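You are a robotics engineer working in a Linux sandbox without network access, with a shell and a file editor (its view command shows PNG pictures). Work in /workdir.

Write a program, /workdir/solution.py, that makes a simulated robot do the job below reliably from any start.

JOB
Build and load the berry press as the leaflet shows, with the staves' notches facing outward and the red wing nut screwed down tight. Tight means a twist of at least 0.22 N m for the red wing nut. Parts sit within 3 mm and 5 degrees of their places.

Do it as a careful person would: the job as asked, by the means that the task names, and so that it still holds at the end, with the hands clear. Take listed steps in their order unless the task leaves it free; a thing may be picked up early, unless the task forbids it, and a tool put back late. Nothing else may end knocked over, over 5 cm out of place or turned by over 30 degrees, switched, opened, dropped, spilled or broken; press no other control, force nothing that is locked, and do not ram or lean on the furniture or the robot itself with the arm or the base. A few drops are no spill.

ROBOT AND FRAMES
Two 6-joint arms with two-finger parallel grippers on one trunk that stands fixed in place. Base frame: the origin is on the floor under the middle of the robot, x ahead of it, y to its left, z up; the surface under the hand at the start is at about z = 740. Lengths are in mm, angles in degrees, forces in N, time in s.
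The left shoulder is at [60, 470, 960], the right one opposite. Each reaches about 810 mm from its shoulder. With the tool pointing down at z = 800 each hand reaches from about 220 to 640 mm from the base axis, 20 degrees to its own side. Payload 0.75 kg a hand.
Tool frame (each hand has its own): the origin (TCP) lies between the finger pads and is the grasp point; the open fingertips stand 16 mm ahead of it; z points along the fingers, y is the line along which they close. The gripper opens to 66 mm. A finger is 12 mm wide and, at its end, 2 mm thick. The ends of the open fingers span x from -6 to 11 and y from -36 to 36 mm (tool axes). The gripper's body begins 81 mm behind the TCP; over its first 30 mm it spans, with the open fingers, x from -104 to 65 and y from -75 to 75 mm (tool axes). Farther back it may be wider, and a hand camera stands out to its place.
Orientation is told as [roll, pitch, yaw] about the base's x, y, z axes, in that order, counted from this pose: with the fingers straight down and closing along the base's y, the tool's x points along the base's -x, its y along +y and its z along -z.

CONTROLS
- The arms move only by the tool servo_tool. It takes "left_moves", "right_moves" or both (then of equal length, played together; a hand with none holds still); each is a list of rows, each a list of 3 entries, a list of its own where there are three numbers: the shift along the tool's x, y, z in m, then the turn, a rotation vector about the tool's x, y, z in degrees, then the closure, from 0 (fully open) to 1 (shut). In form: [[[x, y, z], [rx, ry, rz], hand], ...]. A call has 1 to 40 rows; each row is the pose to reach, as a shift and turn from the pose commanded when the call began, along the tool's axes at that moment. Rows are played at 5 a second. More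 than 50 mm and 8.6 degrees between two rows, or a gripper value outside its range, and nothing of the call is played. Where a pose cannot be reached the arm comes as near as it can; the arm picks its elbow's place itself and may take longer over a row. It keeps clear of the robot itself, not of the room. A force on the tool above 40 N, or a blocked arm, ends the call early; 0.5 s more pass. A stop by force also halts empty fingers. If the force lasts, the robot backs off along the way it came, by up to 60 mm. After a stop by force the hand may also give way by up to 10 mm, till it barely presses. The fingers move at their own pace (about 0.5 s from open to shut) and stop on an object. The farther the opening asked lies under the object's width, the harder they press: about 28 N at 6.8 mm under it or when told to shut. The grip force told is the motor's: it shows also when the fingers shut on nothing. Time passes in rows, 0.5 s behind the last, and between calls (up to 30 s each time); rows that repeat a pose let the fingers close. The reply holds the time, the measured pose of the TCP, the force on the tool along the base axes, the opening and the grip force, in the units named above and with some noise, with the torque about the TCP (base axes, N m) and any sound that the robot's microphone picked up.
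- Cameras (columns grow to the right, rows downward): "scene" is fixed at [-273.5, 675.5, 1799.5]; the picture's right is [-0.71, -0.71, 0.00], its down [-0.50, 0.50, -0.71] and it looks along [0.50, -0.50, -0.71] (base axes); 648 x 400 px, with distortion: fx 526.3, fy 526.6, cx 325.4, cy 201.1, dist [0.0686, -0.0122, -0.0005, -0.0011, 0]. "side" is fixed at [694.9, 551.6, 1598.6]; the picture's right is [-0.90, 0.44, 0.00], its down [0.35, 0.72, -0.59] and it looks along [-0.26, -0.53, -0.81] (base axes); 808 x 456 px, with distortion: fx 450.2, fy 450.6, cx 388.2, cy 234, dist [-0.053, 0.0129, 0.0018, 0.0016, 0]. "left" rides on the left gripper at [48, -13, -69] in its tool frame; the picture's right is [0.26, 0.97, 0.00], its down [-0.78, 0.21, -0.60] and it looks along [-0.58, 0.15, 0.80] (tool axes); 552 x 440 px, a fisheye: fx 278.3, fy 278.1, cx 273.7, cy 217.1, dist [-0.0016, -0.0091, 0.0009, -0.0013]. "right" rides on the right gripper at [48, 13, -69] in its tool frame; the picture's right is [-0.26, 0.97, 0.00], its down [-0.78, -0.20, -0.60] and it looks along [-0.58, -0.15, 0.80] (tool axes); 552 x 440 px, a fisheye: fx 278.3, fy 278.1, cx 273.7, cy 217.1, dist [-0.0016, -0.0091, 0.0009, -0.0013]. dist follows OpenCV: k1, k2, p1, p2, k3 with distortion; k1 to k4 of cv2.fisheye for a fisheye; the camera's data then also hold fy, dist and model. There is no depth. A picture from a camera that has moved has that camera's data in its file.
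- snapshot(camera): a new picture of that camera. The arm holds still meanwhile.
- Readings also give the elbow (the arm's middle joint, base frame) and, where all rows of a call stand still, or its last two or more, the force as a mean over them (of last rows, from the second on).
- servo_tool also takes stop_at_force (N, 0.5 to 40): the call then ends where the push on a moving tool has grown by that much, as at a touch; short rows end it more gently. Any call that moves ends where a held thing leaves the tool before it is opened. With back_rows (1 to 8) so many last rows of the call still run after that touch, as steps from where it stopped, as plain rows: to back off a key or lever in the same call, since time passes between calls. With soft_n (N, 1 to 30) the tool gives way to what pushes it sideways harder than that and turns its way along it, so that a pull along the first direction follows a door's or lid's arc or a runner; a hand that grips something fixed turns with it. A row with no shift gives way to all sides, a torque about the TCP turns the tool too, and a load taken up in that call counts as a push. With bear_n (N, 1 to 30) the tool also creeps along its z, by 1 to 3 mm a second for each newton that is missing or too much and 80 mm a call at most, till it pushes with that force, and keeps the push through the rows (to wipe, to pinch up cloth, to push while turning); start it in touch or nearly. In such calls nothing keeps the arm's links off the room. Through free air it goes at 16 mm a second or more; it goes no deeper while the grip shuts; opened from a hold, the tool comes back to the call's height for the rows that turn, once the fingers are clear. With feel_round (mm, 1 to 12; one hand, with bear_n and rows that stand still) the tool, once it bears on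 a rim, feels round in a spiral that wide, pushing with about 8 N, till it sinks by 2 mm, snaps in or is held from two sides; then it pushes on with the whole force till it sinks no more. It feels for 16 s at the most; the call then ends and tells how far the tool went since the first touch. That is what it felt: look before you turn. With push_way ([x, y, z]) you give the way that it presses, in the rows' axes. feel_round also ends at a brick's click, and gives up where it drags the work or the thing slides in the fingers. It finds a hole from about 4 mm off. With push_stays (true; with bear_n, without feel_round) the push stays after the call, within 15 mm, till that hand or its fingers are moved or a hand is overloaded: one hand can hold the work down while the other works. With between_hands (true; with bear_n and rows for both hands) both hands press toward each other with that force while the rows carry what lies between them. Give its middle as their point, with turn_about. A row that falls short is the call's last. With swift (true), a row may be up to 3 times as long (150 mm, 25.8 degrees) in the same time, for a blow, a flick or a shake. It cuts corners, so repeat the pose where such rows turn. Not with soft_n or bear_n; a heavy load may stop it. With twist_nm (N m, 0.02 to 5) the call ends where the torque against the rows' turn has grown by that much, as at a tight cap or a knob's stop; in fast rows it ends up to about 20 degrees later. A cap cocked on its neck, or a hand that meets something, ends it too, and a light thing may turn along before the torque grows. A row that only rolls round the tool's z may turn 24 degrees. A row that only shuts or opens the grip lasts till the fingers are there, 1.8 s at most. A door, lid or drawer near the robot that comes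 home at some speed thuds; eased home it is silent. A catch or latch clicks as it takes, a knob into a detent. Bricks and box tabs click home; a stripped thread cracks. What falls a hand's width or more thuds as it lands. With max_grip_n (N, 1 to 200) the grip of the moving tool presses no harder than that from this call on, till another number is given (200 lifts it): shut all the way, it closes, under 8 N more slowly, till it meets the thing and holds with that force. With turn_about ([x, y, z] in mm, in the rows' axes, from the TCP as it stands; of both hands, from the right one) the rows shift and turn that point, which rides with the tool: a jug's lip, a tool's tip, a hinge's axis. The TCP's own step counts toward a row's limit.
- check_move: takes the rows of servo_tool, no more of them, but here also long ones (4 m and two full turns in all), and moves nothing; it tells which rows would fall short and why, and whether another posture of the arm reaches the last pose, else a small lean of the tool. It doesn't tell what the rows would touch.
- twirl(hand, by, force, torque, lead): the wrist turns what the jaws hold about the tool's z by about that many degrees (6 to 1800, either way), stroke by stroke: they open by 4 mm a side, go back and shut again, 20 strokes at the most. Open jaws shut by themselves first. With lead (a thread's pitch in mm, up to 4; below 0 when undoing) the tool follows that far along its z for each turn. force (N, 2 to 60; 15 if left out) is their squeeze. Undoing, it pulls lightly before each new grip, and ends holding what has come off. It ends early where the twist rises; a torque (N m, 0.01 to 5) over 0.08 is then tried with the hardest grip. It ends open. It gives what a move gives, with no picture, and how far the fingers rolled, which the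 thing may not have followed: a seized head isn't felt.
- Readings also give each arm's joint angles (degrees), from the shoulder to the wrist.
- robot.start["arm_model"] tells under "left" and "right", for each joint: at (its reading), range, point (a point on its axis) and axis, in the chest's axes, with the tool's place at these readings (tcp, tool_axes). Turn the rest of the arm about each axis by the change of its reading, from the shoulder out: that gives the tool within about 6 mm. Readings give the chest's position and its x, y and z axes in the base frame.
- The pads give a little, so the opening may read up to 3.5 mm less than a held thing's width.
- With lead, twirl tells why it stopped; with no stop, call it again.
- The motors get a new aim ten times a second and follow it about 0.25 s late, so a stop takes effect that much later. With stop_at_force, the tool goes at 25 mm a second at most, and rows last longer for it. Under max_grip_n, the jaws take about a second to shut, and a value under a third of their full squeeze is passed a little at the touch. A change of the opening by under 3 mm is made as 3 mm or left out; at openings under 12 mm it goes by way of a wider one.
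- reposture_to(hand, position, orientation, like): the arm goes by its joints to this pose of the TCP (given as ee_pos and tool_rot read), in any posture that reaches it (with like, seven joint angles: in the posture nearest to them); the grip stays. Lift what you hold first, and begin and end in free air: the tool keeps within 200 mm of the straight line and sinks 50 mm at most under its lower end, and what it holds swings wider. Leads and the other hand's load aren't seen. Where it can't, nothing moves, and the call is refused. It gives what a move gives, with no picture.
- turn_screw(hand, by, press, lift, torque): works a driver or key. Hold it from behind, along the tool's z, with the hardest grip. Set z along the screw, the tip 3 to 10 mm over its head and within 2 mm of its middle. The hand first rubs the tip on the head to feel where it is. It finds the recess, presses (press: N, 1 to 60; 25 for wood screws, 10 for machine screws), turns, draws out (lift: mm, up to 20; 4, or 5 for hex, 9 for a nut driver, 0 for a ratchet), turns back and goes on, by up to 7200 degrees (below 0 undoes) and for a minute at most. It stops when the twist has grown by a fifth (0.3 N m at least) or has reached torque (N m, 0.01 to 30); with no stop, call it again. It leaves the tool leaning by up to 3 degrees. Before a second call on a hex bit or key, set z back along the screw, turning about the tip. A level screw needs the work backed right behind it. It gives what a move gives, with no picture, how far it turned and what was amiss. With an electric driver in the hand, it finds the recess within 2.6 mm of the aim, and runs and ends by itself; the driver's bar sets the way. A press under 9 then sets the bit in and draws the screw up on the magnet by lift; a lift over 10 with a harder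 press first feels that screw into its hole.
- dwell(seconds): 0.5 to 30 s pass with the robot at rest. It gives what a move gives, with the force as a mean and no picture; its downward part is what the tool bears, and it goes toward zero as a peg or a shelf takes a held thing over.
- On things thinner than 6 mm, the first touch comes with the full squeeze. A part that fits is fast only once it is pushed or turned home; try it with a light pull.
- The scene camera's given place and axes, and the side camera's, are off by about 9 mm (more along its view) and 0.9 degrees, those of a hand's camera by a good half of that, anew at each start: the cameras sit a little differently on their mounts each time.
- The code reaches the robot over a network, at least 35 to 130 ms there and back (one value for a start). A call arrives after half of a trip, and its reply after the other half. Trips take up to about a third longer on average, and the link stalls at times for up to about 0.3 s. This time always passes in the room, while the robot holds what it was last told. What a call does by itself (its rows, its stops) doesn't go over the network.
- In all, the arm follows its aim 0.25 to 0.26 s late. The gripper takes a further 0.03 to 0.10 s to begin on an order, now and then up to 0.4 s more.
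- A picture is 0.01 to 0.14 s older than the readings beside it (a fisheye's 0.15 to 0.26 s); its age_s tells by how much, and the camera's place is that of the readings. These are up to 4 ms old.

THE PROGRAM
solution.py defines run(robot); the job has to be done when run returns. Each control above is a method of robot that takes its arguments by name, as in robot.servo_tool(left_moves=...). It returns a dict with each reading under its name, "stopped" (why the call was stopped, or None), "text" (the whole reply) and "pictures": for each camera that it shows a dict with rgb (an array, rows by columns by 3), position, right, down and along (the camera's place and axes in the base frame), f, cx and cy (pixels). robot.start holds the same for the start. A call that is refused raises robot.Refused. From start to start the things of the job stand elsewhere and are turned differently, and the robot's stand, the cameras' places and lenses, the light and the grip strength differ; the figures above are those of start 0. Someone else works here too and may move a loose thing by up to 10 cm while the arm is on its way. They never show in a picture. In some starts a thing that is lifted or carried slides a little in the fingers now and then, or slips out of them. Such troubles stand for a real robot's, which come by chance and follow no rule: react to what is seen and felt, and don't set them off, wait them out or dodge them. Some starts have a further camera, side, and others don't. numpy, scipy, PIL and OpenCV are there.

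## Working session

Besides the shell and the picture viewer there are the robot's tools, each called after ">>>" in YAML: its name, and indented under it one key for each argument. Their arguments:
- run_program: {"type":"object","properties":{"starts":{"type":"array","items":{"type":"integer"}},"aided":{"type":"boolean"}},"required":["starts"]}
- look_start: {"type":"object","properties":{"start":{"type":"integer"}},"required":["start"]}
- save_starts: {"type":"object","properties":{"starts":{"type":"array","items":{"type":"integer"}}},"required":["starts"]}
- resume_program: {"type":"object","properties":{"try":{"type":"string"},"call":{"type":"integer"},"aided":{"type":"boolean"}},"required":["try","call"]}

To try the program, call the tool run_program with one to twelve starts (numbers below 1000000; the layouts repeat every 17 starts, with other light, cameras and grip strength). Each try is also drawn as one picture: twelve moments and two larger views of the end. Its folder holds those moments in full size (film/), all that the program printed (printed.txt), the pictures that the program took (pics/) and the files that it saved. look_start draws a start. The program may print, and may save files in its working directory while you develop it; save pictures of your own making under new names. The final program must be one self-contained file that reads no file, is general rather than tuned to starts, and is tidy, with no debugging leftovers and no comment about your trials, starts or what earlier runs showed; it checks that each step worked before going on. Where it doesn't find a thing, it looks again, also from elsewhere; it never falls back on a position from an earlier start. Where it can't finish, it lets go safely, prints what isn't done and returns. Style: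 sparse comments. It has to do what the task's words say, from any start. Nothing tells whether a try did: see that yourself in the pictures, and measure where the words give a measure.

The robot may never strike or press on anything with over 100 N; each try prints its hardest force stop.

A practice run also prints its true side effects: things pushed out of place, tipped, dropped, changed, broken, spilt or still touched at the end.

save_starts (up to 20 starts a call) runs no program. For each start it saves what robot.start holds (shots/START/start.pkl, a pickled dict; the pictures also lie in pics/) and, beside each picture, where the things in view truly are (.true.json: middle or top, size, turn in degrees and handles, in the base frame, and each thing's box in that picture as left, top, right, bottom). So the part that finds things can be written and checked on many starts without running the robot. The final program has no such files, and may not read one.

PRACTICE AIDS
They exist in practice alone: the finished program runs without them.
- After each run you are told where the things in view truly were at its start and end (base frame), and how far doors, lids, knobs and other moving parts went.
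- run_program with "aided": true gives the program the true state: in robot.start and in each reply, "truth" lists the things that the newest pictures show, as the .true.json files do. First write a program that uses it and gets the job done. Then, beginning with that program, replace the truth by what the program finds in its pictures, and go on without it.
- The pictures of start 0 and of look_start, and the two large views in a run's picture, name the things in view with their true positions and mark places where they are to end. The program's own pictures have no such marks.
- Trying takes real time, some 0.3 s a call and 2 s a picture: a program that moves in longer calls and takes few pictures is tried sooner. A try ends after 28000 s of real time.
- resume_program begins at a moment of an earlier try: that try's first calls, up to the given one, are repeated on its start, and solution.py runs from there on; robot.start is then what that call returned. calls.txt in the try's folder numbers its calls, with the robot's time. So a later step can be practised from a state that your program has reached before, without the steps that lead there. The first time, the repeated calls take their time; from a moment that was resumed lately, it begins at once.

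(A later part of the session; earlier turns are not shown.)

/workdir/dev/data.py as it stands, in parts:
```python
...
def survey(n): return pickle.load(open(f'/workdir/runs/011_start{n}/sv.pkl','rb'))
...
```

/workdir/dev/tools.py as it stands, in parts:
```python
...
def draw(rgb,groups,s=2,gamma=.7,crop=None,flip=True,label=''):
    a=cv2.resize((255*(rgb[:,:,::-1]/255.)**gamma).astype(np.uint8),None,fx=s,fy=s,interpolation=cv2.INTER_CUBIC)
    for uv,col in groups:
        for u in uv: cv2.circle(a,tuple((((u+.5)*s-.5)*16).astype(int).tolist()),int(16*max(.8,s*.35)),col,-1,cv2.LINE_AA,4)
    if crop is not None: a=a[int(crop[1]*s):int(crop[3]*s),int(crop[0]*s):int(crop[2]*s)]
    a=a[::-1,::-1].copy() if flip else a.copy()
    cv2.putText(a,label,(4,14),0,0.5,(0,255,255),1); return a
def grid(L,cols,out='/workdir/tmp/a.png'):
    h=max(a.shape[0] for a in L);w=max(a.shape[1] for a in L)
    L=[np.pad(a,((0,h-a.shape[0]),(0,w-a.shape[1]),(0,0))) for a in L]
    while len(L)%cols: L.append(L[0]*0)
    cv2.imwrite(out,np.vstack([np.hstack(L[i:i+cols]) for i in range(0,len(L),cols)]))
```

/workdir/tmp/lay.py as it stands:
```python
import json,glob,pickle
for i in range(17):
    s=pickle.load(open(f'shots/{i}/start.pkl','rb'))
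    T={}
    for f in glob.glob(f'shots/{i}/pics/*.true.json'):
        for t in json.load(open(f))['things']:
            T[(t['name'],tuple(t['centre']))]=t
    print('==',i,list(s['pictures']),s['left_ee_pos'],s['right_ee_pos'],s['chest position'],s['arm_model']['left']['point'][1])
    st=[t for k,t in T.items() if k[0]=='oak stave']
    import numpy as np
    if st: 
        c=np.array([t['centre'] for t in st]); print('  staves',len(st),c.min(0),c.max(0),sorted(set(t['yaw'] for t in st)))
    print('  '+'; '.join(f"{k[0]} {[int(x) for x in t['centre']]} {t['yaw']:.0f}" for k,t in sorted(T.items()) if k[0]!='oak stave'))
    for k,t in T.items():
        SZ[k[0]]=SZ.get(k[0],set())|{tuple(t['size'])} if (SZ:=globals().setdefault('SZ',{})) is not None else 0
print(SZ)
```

```bash
cd /workdir && cat dev/calrun.py dev/tools.py dev/data.py dev/shapefit.py
```

```text
import pickle,time
SHOULDER = {'left': np.array([60.0, 470.0, 960.0]), 'right': np.array([60.0, -470.0, 960.0])}
DOWN = turn(EY * 180)
def forward(side, q):
    T = pose(*SHOULDER[side], q[0]) @ turn(EY * q[1]) @ pose(59.55, 0, 300) @ turn(EY * q[2]) @ pose(z=300, yaw=q[3])
    return T @ turn(EY * q[4]) @ pose(z=199.8, yaw=q[5])
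def span(side,T): return norm(apply(T,[0,0,-199.8])-SHOULDER[side])
def joints(side, T):
    w = apply(T, [0, 0, -199.8]) - SHOULDER[side]
    upper, bend = np.hypot(59.55, 300), np.arctan2(59.55, 300)
    elbow = np.arccos(np.clip((w @ w - upper ** 2 - 300 ** 2) / (600 * upper), -1, 1))
    lift = np.arctan2(np.hypot(w[0], w[1]), w[2]) - np.arctan2(300 * np.sin(elbow), upper + 300 * np.cos(elbow))
    q = np.r_[heading(w), np.degrees([lift - bend, elbow + bend])]
    M = (inv(pose(yaw=q[0]) @ turn(EY * (q[1] + q[2]))) @ T)[:3, :3]
    return np.r_[q, heading(M[:, 2]), np.degrees(np.arccos(np.clip(M[2, 2], -1, 1))), heading(M[2] * [-1, 1, 1])]
def read(reply,side):
    T=np.eye(4); T[:3,:3]=Rotation.from_euler('xyz',reply[side+'_tool_rot'],degrees=True).as_matrix(); T[:3,3]=reply[side+'_ee_pos']; return T@DOWN
class Arm:
    def __init__(s,robot,side):
        s.robot,s.side=robot,side; s.reading=read(robot.start,side); s.closure=0.; s.command=s.reading
    def sync(s):
        T=s.command; r=s.robot.reposture_to(hand=s.side,position=T[:3,3].tolist(),orientation=Rotation.from_matrix((T@DOWN)[:3,:3]).as_euler('xyz',degrees=True).tolist())
        s.reading=read(r,s.side); return r
    def play(s,poses,**kw):
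        while poses:
            n=min(40,len(poses))
            while gap(s.command,poses[n-1])[1]>170 or sum(gap(a,b)[1] for a,b in zip([s.command]+poses[:n-1],poses[:n]))>175: n-=1
            rows=[[(d[:3]/1000).tolist(),d[3:].tolist(),s.closure] for d in (offset(inv(s.command)@T) for T in poses[:n])]
            r=s.robot.servo_tool(**{s.side+'_moves':rows},**kw); s.reading=read(r,s.side); s.command=poses[n-1]; poses=poses[n:]; s.reply=r
            if r['stopped'] or 'as far as' in r['text'] or 'short' in r['text']: print('ODD',r['stopped'],r['text'][:200]); s.command=s.reading; s.sync(); break
    def byjoints(s,q1,hold=2):
        q0=joints(s.side,s.command); n=1
        while True:
            P=[forward(s.side,q0+(q1-q0)*k/n) for k in range(n+1)]
            g=np.max([gap(a,b) for a,b in zip(P,P[1:])],0)
            if g[0]<48 and g[1]<8.4: break
            n+=1
        s.play(P[1:]+[P[-1]]*hold)
def run(robot):
    A={s:Arm(robot,s) for s in SHOULDER}; D=[]
    b=[t for t in robot.start['truth'] if t['name']=='press base'][0]
    B=pose(*b['centre'][:2],740,b['yaw'])@pose(y=9.5)
    for a in A.values():
        t=time.time(); r=a.sync(); print(r['text'][:80],time.time()-t,offset(inv(a.command)@a.reading).round(1))
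    park={'left':pose(330,470,1060)@DOWN,'right':pose(330,-470,1060)@DOWN}
    rng=np.random.default_rng(1)
    for s in ('right','left'): A[s].byjoints(joints(s,park[s]))
    for s,a in A.items():
        Q=[]
        while len(Q)<15:
            T=pose(*(B[:3,3]+polar(rng.uniform(0,360),rng.uniform(0,200),rng.uniform(255,330))),0)@turn(polar(rng.uniform(0,360),rng.uniform(0,40)))@pose(yaw=rng.uniform(-180,180))@DOWN
            c=T@motion(np.array([47.7,-12.55,-69.1,-31.169,-23.951,72.437]) if s=='left' else np.array([47.4,12.55,-69.85,-25.687,-33.353,100.797]))
            p=apply(inv(c),B[:3,3]+[0,0,60]); p=p/p[2]; q=joints(s,T)
            if span(s,T)<590 and abs(p[0])<.3 and -.65<p[1]<-.1 and (apply(inv(c),B[:3,3])[2]>0) and abs(q[3])<70 and 25<q[4]<120 and abs(q[5])<170 and T[0,3]>270 and abs(q[0])<80: Q.append(q)
        Q.sort(key=lambda q:q[5])
        def shot(dq):
            t=time.time(); pic=robot.snapshot(camera=s)['pictures'][s]
            D.append(dict(side=s,pic=pic,reading=a.reading,command=a.command,dq=dq,B=B)); return time.time()-t
        for i,q in enumerate(Q):
            dq=q-joints(s,a.command); t=time.time(); a.byjoints(q); t=time.time()-t; u=shot(dq)
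            if i%5==2:
                d=np.sign(dq)*3; a.byjoints(q+d,0); a.byjoints(q); shot(-d)
        print('call',t,'snap',u)
        a.byjoints(joints(s,park[s]))
    pickle.dump(D,open('cal.pkl','wb'))
import sys,os,json,pickle,glob,numpy as np,cv2
np.set_printoptions(precision=2,suppress=True,linewidth=170)
def source(upto='99'):
    return ''.join(open(f).read() for f in sorted(glob.glob('/workdir/src/*.py')) if os.path.basename(f)[:2]<=upto)
def use(g,upto='99'):
    for f in sorted(glob.glob('/workdir/src/*.py')):
        if os.path.basename(f)[:2]<=upto: exec(compile(open(f).read(),f,'exec'),g)
def load(path):
    d=json.load(open(path[:-4]+'.json')); d['rgb']=cv2.imread(path)[:,:,::-1].copy()
    for k in('position','right','down','along','dist'): d[k]=np.array(d[k],float)
    return d
def draw(rgb,groups,s=2,gamma=.7,crop=None,flip=True,label=''):
    a=cv2.resize((255*(rgb[:,:,::-1]/255.)**gamma).astype(np.uint8),None,fx=s,fy=s,interpolation=cv2.INTER_CUBIC)
    for uv,col in groups:
        for u in uv: cv2.circle(a,tuple((((u+.5)*s-.5)*16).astype(int).tolist()),int(16*max(.8,s*.35)),col,-1,cv2.LINE_AA,4)
    if crop is not None: a=a[int(crop[1]*s):int(crop[3]*s),int(crop[0]*s):int(crop[2]*s)]
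    a=a[::-1,::-1].copy() if flip else a.copy()
    cv2.putText(a,label,(4,14),0,0.5,(0,255,255),1); return a
def grid(L,cols,out='/workdir/tmp/a.png'):
    h=max(a.shape[0] for a in L);w=max(a.shape[1] for a in L)
    L=[np.pad(a,((0,h-a.shape[0]),(0,w-a.shape[1]),(0,0))) for a in L]
    while len(L)%cols: L.append(L[0]*0)
    cv2.imwrite(out,np.vstack([np.hstack(L[i:i+cols]) for i in range(0,len(L),cols)]))
from shapefit import *
from lay import truth
exec(open('/workdir/dev/calrun.py').read())
def survey(n): return pickle.load(open(f'/workdir/runs/011_start{n}/sv.pkl','rb'))
def cal(n): return pickle.load(open(f'/workdir/runs/010_start{n}/cal.pkl','rb'))
def tablewhite(d):
    v=View(d['pic'],d['reading'],NOM[d['side']]); u=np.mgrid[60:500:6,20:200:6].reshape(2,-1).T
    P=v.on_level(u,740); ok=v.lens.inside(u)&(P[:,0]>280)&(P[:,0]<650)&(abs(P[:,1])<500)
    L=np.log(d['pic']['rgb'][u[ok,1],u[ok,0]]+10.); return np.median(L,0) if ok.sum()>50 else np.full(3,np.nan)
if __name__=='__main__':
  for n in range(9):
    D=survey(n)
    for s in('left','right'):
        W=np.array([tablewhite(d) for d in D if d['side']==s]); print(n,s,(np.exp(np.nanmedian(W,0))-10).round(),W.mean(1).round(2),(W[:,0]-W[:,1]).round(2),(W[:,2]-W[:,1]).round(2))
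  D=cal(0); lag=np.array([joints(d['side'],d['reading'])-joints(d['side'],d['command']) for d in D]); dq=np.array([d['dq'] for d in D])
  for n in (0,7,12):
   for s in ('left','right'):
    D=[d for d in cal(n) if d['side']==s]; lag=np.array([joints(d['side'],d['reading'])-joints(d['side'],d['command']) for d in D]); dq=np.array([d['dq'] for d in D])
    o=[]
    for j in range(6):
        k=abs(dq[:,j])>2; A=np.c_[np.ones(k.sum()),-np.sign(dq[k,j])]; x=np.linalg.lstsq(A,lag[k,j],rcond=None)[0]; o.append('%.2f %.2f ~%.2f |'%(*x,(lag[k,j]-A@x).std()))
    print(n,s[0],*o)
def whiteof(D): return np.nanmedian([tablewhite(d) for d in D[:3]],0)
def mountof(D,white,side,show=False):
    pic=dict(D[0]['pic'],rgb=np.mean([d['pic']['rgb'] for d in D],0)); best=None
    for dz in (0,-6,6):
        v=View(pic,np.eye(4),NOM[side]@pose(z=dz),white); F=fingers(65.9); fit(v,F,(4,4,4,.35,.35,.35),reach=36)
        sc=min(b.score for b in F)
        if show: print('   ',offset(v.camera@inv(NOM[side])),offset(inv(NOM[side])@v.camera),np.round([b.score for b in F],2))
        if best is None or sc>best[0]: best=(sc,v.camera)
    return best[1]
"""fit shape parameters + one pose per picture to edges"""
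from tools import *
use(globals(),'39')
from scipy.spatial import cKDTree
import inspect
def defaults(f): return {k:v.default for k,v in inspect.signature(f).parameters.items()}
def asparts(S): return [(S,np.eye(4))] if isinstance(S,Shape) else S
def shapefit(build,par,views,bodies_of,fixed=(),iters=4,sig=1.5,w=1.0,pose_sigma=(5,5,5,3,3,3),reach=4):
    names=[k for k in par if k not in fixed]; par=dict(par); p0=dict(par)
    for it in range(iters):
        S=asparts(build(**par)); H=np.eye(len(names))/sig**2; g=np.array([(p0[n]-par[n])/sig**2 for n in names])
        alts=[asparts(build(**{**par,n:par[n]+.01})) for n in names]; sc=[]
        for v,Ts in zip(views,bodies_of):
            Bs=[Body(S,T) for T in Ts]
            fit(v,Bs,pose_sigma,reach=reach); things=solids(v,Bs)
            Js,rs,ws=[],[],[]
            for b in Bs:
              for ip,(sh,at) in enumerate(S):
                T=b.T@at; eye=apply(inv(T),v.camera[:3,3]); E=sh.outline(eye)
                t=Trace(v,sh,T,things)
                if len(t.P)<3: continue
                t.search(v,4); r,tot,grad=t.pull(v,t.P,w); tr=t.weight*tot/(tot+.08)*np.minimum(1,.25+tot)/4
                P=apply(inv(T),t.P); Tn=E[cKDTree(E[:,:3]).query(P)[1],3:6]
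                cols=[]
                for A in alts:
                    E2=A[ip][0].outline(eye); d,i=cKDTree(E2[:,:3]).query(P)
                    D=E2[i,:3]-P; D-=Tn*(D*Tn).sum(1)[:,None]; D[np.linalg.norm(D,axis=1)>.05]=0
                    cols.append(((D@T[:3,:3].T)*grad).sum(1)/.01)
                Js.append(np.c_[np.array(cols).T,grad,np.radians(np.cross(t.P-v.tool[:3,3],grad))]); rs.append(r); ws.append(tr)
            J,r,tr=np.vstack(Js),np.concatenate(rs),np.concatenate(ws); k=len(names)
            A=J.T@(J*tr[:,None]); A[k:,k:]+=np.diag(np.maximum(np.broadcast_to(pose_sigma,6),1e-3)**-2.); y=J.T@(tr*r)
            K=A[:k,k:]@np.linalg.inv(A[k:,k:]); H+=A[:k,:k]-K@A[k:,:k]; g+=y[:k]-K@y[k:]; sc.append(np.mean([b.score for b in Bs]))
        d=np.linalg.solve(H,g)
        for n,x in zip(names,d): par[n]+=x
    sd=np.sqrt(np.diag(np.linalg.inv(H)))
    print('scores',np.round(sc,2)); print(', '.join(f'{n}={par[n]:.1f}({s:.1f})' for n,s in zip(names,sd)))
    return par
def traces(v,bodies):
    th=solids(v,bodies); return [Trace(v,s,b.placed(v)@at,th) for b in bodies if b.seen for s,at in b.parts]
def overlay(v,bodies,**kw):
    G=[]
    for t in traces(v,bodies): G+=[(t.uv[t.rim],(0,0,255)),(t.uv[~t.rim],(255,0,255))]
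    return draw(v.rgb,G,**kw)
def rawview(f):
    pic=load(f); return View(pic,camera_pose(pic),np.eye(4))
def autocrop(v,bodies,m=15):
    uv=np.vstack([t.uv for t in traces(v,bodies)]); lo=np.maximum(uv.min(0)-m,0).astype(int); hi=(uv.max(0)+m).astype(int); return (*lo,*hi)
def toolpose(r,side):
    T=np.eye(4); T[:3,:3]=Rotation.from_euler('xyz',r[side+'_tool_rot'],degrees=True).as_matrix()@np.diag([-1,1,-1]); T[:3,3]=r[side+'_ee_pos']; return T
NOM={'left':motion(np.array([47.7,-12.55,-69.1,-31.169,-23.951,72.437])),'right':motion(np.array([47.4,12.55,-69.85,-25.687,-33.353,100.797]))}
def mount_of(files,side):
    pics=[load(f) for f in files]; pic=dict(pics[0],rgb=np.max([p['rgb'] for p in pics],0))
    v=View(pic,np.eye(4),NOM[side]); B=fingers(65.9); fit(v,B,(3,3,3,.4,.4,.4),reach=30); print(side,offset(v.tool),[b.score for b in B])
    return v.camera
_M={}
def view0(f,w=65.9):
    side='left' if 'left' in f else 'right'
    if side not in _M: _M[side]=mount_of(sorted(glob.glob(f'../runs/006_start0/pics/*{side}.png'))[::3],side)
    pic=load(f); return View(pic,camera_pose(pic)@inv(NOM[side]),_M[side],own=fingers(w,held=True,seen=0))
def delta(T,T0):
    P=pose(*T0[:3,3]); return offset(inv(P)@T@inv(T0)@P)
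```

```bash
cd /workdir && cat dev/parts1.py dev/parts2.py dev/lay.py dev/cal1.py dev/cal2.py; tail -32 solution.py; ls start0/pics
```

```text
from data import *
SV=survey(0); W={s:whiteof([d for d in SV if d['side']==s]) for s in NOM}; M={s:mountof([d for d in SV if d['side']==s],W[s],s) for s in NOM}
OFF={'left':np.array([-.64,-.5,.9,.86,-2.1,-1.46]),'right':np.array([.22,-.36,.62,-.15,-1.0,-1.69])}
GIV={s:inv(d['reading'])@camera_pose(d['pic']) for s in NOM for d in SV if d['side']==s}
def v0(f):
    s='left' if 'left' in f else 'right'; pic=load(f); T=camera_pose(pic)@inv(GIV[s])
    return View(pic,forward(s,joints(s,T)+OFF[s]),M[s],W[s],own=fingers(65.9,held=True,seen=0))
def arc(R,a0,a1,n): return [polar(a,R)[:2] for a in np.linspace(a0,a1,n)]
def stave(w=14.5,t=7,zs=75,yt=2,zc=88,ytt=-1.5,yb=-5.5,zb=91,zf=5,ft=1.5,fw=1.5,tw=14.5,cw=2,H=95):
    s=Shape('oak'); s.hull([(a*x,b*y,z) for a in(-1,1) for b in(-1,1) for x,y,z in((w-fw,t-ft,0),(w,t,zf),(w,t,zs))],step=2.5,sharp=40)
    s.hull([(a*x,y,z) for a in(-1,1) for x,y,z in((tw,-t,zs),(tw,yt,zs),(tw,yt,zc),(tw-cw,ytt,H),(tw,yb,H),(tw,-t,zb))],step=2,sharp=40)
    return s
def hoop(Ri=66,Ro=73,H=16,L=92,lw=11,z0=0,z1=12,Rc=68,zc=4):
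    s=Shape('green').lathe([(Rc,0),(Ro,0),(Ro,H),(Ri,H),(Ri,zc)],sharp=50)
    for g in(-1,1): s.box((g*(Ro-1),g*L),(-lw,lw),(z0,z1),step=2.5)
    return s
def bag(R=48.5,y0=10.5,H=62,zc=52,Rt=44,yt=12,zb=4,Rb=46):
    P=[]
    for r,y,z in((Rb,y0+1,0),(R,y0,zb),(R,y0,zc),(Rt,yt,H)):
        a=np.degrees(np.arcsin(y/r)); P+=[(*p,z) for p in arc(r,a,180-a,17)]
    return Shape('berry').hull(np.array(P)-[0,29.5,0],step=3,sharp=80)
def board(R=53,H=12,ky=28,kr=8,kh=40,y0=.3,hr=9):
    s=Shape('beech'); a=np.degrees(np.arcsin(y0/R))
    s.hull([(*p,z) for p in arc(R,a,180-a,25) for z in(0,H)],step=3,sharp=40)
    s.lathe([(0,H),(kr,H),(kr,kh),(0,kh)],centre=(0,ky),step=2,hide=(1,))
    return s
def block(a=12,b=28,H=36): return Shape('walnut').box((-a,a),(-b,b),(0,H),step=2.5)
def plate(R=37,t=4,rb=15,H=18,rh=7.8): return Shape('grey').lathe([(rh,0),(R,0),(R,t),(rb,t),(rb,H),(rh,H)],step=2.5)
def nut(R=16,H=28,rh=7,L=45,t=5.5,z0=8,z1=27,zt=30,ze=18,xe=34):
    s=Shape('red').lathe([(rh,0),(R,0),(R,H),(rh,H)],step=2.5)
    for g in(-1,1): s.hull([(g*x,y,z) for y in(-t,t) for x,z in((14,z0),(xe,z0),(L,ze),(L,zt),(14,z1))],step=2.5,sharp=50)
    return s
R=lambda *n:[f'../runs/006_start0/pics/{k:03d}_right.png' for k in n]
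Lf=lambda *n:[f'../runs/007_start0/pics/{k:03d}_left.png' for k in n]
def job(build,files,Ts,fixed,starts=1,zoom=2,show=(0,1,2)):
    V=[v0(f) for f in files]; S=build()
    for v in V: fit(v,[Body(S,T) for T in Ts],(5,5,5,.7,.7,.7),reach=24)
    par=shapefit(build,defaults(build),V,[Ts]*len(V),fixed=fixed,iters=5,w=2.5,sig=5,reach=10,pose_sigma=(4,4,4,.3,.3,.3))
    par=shapefit(build,par,V,[Ts]*len(V),fixed=fixed,iters=5,w=1,sig=3,pose_sigma=(4,4,4,.3,.3,.3))
    B=[Body(build(**par),T) for T in Ts]
    return [overlay(V[i],B,s=zoom,crop=autocrop(V[i],B,8)) for i in show]
if __name__=='__main__':
    T=truth(0); of=lambda name,z:[pose(*t['centre'][:2],z,t['yaw']) for t in T if name in t['name']]
    for f,uv,z in(('068',(300,47),768),('068',(236,90),770),('079',(283,187),758)):
        print(f,v0(f'../runs/006_start0/pics/{f}_right.png').on_level([uv],z))
    G=job(stave,Lf(43,46,35,33,37,41),[T@pose(yaw=180) for T in of('stave',748)],('w','t','H'),zoom=2.2,show=(0,1))
    G+=job(hoop,Lf(29,24,26),of('hoop',740),('Ro','H'),zoom=1.2,show=(0,))
    grid(G,3)
from parts1 import *
T=truth(0); of=lambda name,z:[pose(*t['centre'][:2],z,t['yaw']) for t in T if name in t['name']]
G=job(bag,R(48,45,43),of('bag',744),('R','H'),zoom=1.5,show=(0,1))
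G+=job(board,R(54,56,51),[of('board',740)[0]@pose(y=-26.5)],('R','kh'),zoom=2,show=(0,2))
G+=job(block,R(62,60,65),of('block',740),('b',),zoom=2,show=(0,))
G+=job(plate,R(79,82,77,43),[pose(516,-165,740)],(),zoom=2.5,show=(0,))
G+=job(nut,R(71,73,68),[pose(471.7,-335.7,740,-70)],(),zoom=2,show=(0,1))
grid(G,4)
import json,glob,numpy as np,cv2
from tools import grid
def truth(n):
    T={}
    for f in glob.glob(f'/workdir/shots/{n}/pics/*.true.json'):
        for t in json.load(open(f))['things']: T[(t['name'],*t['centre'])]=t
    return list(T.values())
if __name__=='__main__':
  L=[]
  for n in range(17):
    s=.27; a=np.full((170,330,3),255,np.uint8)
    P=lambda p:(int((620-p[1])*s),int((730-p[0])*s))
    cv2.circle(a,P((60,470)),int(497*s),(200,200,200)); cv2.circle(a,P((60,-470)),int(560*s),(200,200,200))
    for t in truth(n):
        y=np.radians(t['yaw']); X=np.array([np.cos(y),np.sin(y)]);Y=np.array([-X[1],X[0]]);c=np.array(t['centre'][:2])
        if 'base' in t['name']:
            c=c+9.5*Y; cv2.circle(a,P(c),int(97*s),(0,130,0),2)
            for g in(90,210,330): cv2.circle(a,P(c+100*(X*np.cos(np.radians(g))+Y*np.sin(np.radians(g)))),3,(0,0,0),-1)
            u=np.array([60,470])-c; d=np.linalg.norm(u); cv2.circle(a,P(c+u/d*max(0,d-497)),int(100*s),(0,0,255))
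        elif 'hoop' in t['name']: cv2.circle(a,P(c),int(73*s),(0,130,0)); cv2.line(a,P(c-92*X),P(c+92*X),(0,130,0))
        else: cv2.fillPoly(a,[np.array([P(c+X*i*t['size'][0]/2+Y*j*t['size'][1]/2) for i,j in((1,1),(1,-1),(-1,-1),(-1,1))])],{'p':(200,0,200),'o':(0,100,200),'h':(0,200,200)}[t['name'][0]] if 'block' not in t['name'] else (0,0,80))
    cv2.putText(a,str(n),(4,14),0,.5,(0,0,0)); a[-1]=0;a[:,-1]=0; L.append(a)
  grid(L,4)
from data import *
out={}
for n in (0,7,12):
  for s in('left','right'):
    D=[d for d in cal(n) if d['side']==s]
    white=np.nanmedian([tablewhite(d) for d in D],0); M=mountof(D,white,s); print(n,s,delta(M,NOM[s]))
    sc=[]
    for d in D:
        best=None
        for tr in range(6):
            T=d['reading'] if tr==0 else pose(*d['reading'][:3,3])@motion(np.random.randn(6)*[3,3,3,2,2,2])@pose(*-d['reading'][:3,3])@d['reading']
            v=View(d['pic'],T,M,white,own=fingers(65.9,held=True,seen=0)); b=Body([(BASE,np.eye(4)),(SPINDLE,np.eye(4))],d['B']); fit(v,[b],(10,10,10,4,4,4),reach=40)
            if best is None or b.score>best[0]: best=(b.score,v.tool,v.spread)
            if b.score>.62: break
        d['score'],d['true'],d['spread']=best; sc.append(best[0]); d['M']=M; d['given']=inv(d['reading'])@camera_pose(d['pic']); del d['pic']
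    print(np.round(sc,2)); out[n,s]=D
pickle.dump(out,open('cal1.pkl','wb'))
from data import *
from scipy.optimize import least_squares
out=pickle.load(open('cal1.pkl','rb'))
def loads(side,q):
    r=np.radians; e=300*np.sin(r(q[1]))+59.55*np.cos(r(q[1])); w=300*np.sin(r(q[1]+q[2]))
    T=forward(side,q); z=T[:3,2]; u=polar(q[0]); h=200*z@u
    ax5=(pose(yaw=q[0])@turn(EY*(q[1]+q[2]))@pose(yaw=q[3])); t=np.cross(z,-EZ)
    return np.array([0,(e+.6*w+.2*h)/400,(w+.35*h)/300,t@ax5[:3,2],t@ax5[:3,1],0])
def model(d,x,use):
    q=joints(d['side'],d['reading']); dq=x[:6].copy()
    if 'g' in use: dq+=x[6:12]*loads(d['side'],q)
    if 'b' in use: dq+=x[12:18]*np.sign(d['dq'])
    T=forward(d['side'],q+dq)
    if 'm' in use: T=T@motion(x[18:24])
    if 'w' in use: T=pose(*d['B'][:3,3])@motion(x[24:30])@pose(*-d['B'][:3,3])@T
    return T
for use in ('','g','gb','gbm','gbmw'):
  print('use',use)
  for (n,s),D in out.items():
    sig=np.r_[[2]*6,[2]*6,[.5]*6,3,3,3,.5,.5,.5,3,3,3,.5,.5,.5]
    def res(x): return np.concatenate([np.r_[delta(d['true'],model(d,x,use))/[.5,.5,.5,.15,.15,.15]] for d in D]+[x/sig])
    x=least_squares(res,np.zeros(30)).x; R=np.array([delta(d['true'],model(d,x,use)) for d in D])
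    print(n,s[0],R.std(0),*([x[:6],x[7:11],x[12:18]] if use=='gb' else [x[18:24]] if use=='gbm' else [x[24:]] if use=='gbmw' else []))
    for s in ('right','left'): A[s].byjoints(joints(s,park[s]))
    for s,a in A.items():
        Q=[]
        while len(Q)<15:
            T=pose(*(B[:3,3]+polar(rng.uniform(0,360),rng.uniform(0,200),rng.uniform(255,330))),0)@turn(polar(rng.uniform(0,360),rng.uniform(0,40)))@pose(yaw=rng.uniform(-180,180))@DOWN
            c=T@motion(np.array([47.7,-12.55,-69.1,-31.169,-23.951,72.437]) if s=='left' else np.array([47.4,12.55,-69.85,-25.687,-33.353,100.797]))
            p=apply(inv(c),B[:3,3]+[0,0,60]); p=p/p[2]; q=joints(s,T)
            if span(s,T)<590 and abs(p[0])<.3 and -.65<p[1]<-.1 and (apply(inv(c),B[:3,3])[2]>0) and abs(q[3])<70 and 25<q[4]<120 and abs(q[5])<170 and T[0,3]>270 and abs(q[0])<80: Q.append(q)
        Q.sort(key=lambda q:q[5])
        def shot(dq):
            t=time.time(); pic=robot.snapshot(camera=s)['pictures'][s]
            D.append(dict(side=s,pic=pic,reading=a.reading,command=a.command,dq=dq,B=B)); return time.time()-t
        for i,q in enumerate(Q):
            dq=q-joints(s,a.command); t=time.time(); a.byjoints(q); t=time.time()-t; u=shot(dq)
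            if i%5==2:
                d=np.sign(dq)*3; a.byjoints(q+d,0); a.byjoints(q); shot(-d)
        print('call',t,'snap',u)
        a.byjoints(joints(s,park[s]))
    pickle.dump(D,open('cal.pkl','wb'))
def run(robot):
    A={s:Arm(robot,s) for s in SHOULDER}; D=[]
    for a in A.values(): a.sync()
    park={'left':pose(330,470,1060)@DOWN,'right':pose(330,-470,1060)@DOWN}
    for s in ('right','left'): A[s].byjoints(joints(s,park[s]))
    for s,a in A.items():
        g=-1 if s=='left' else 1
        for h,r in((-5,270),(25,270),(55,290),(55,470),(25,470),(-5,470)):
            T=pose(*(SHOULDER[s]+polar(g*h,r,70)),g*h)@turn(EY*-12)@DOWN
            q=joints(s,T); dq=q-joints(s,a.command); a.byjoints(q)
            D.append(dict(side=s,pic=robot.snapshot(camera=s)['pictures'][s],reading=a.reading,command=a.command,dq=dq))
        a.byjoints(joints(s,park[s]))
    pickle.dump(D,open('sv.pkl','wb'))
000_left.json
000_left.png
000_right.json
000_right.png
000_scene.json
000_scene.png
000_side.json
000_side.png
```

View /workdir/start0/pics/000_scene.png

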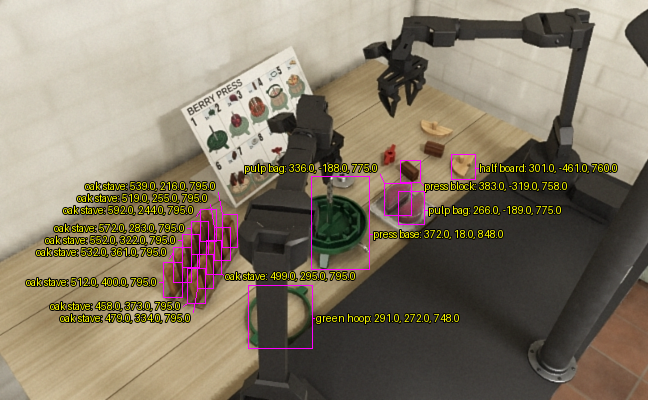

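```bash
cd /workdir/dev && cat > s1.py <<'E'
from data import *
n=int(sys.argv[1]); D=survey(n)
grid([draw(d['pic']['rgb'],[],s=.7,gamma=.9,label=f"{i} {d['side']}") for i,d in enumerate(D)],4)
E
python3 s1.py 1
```

```text
(no output)
```

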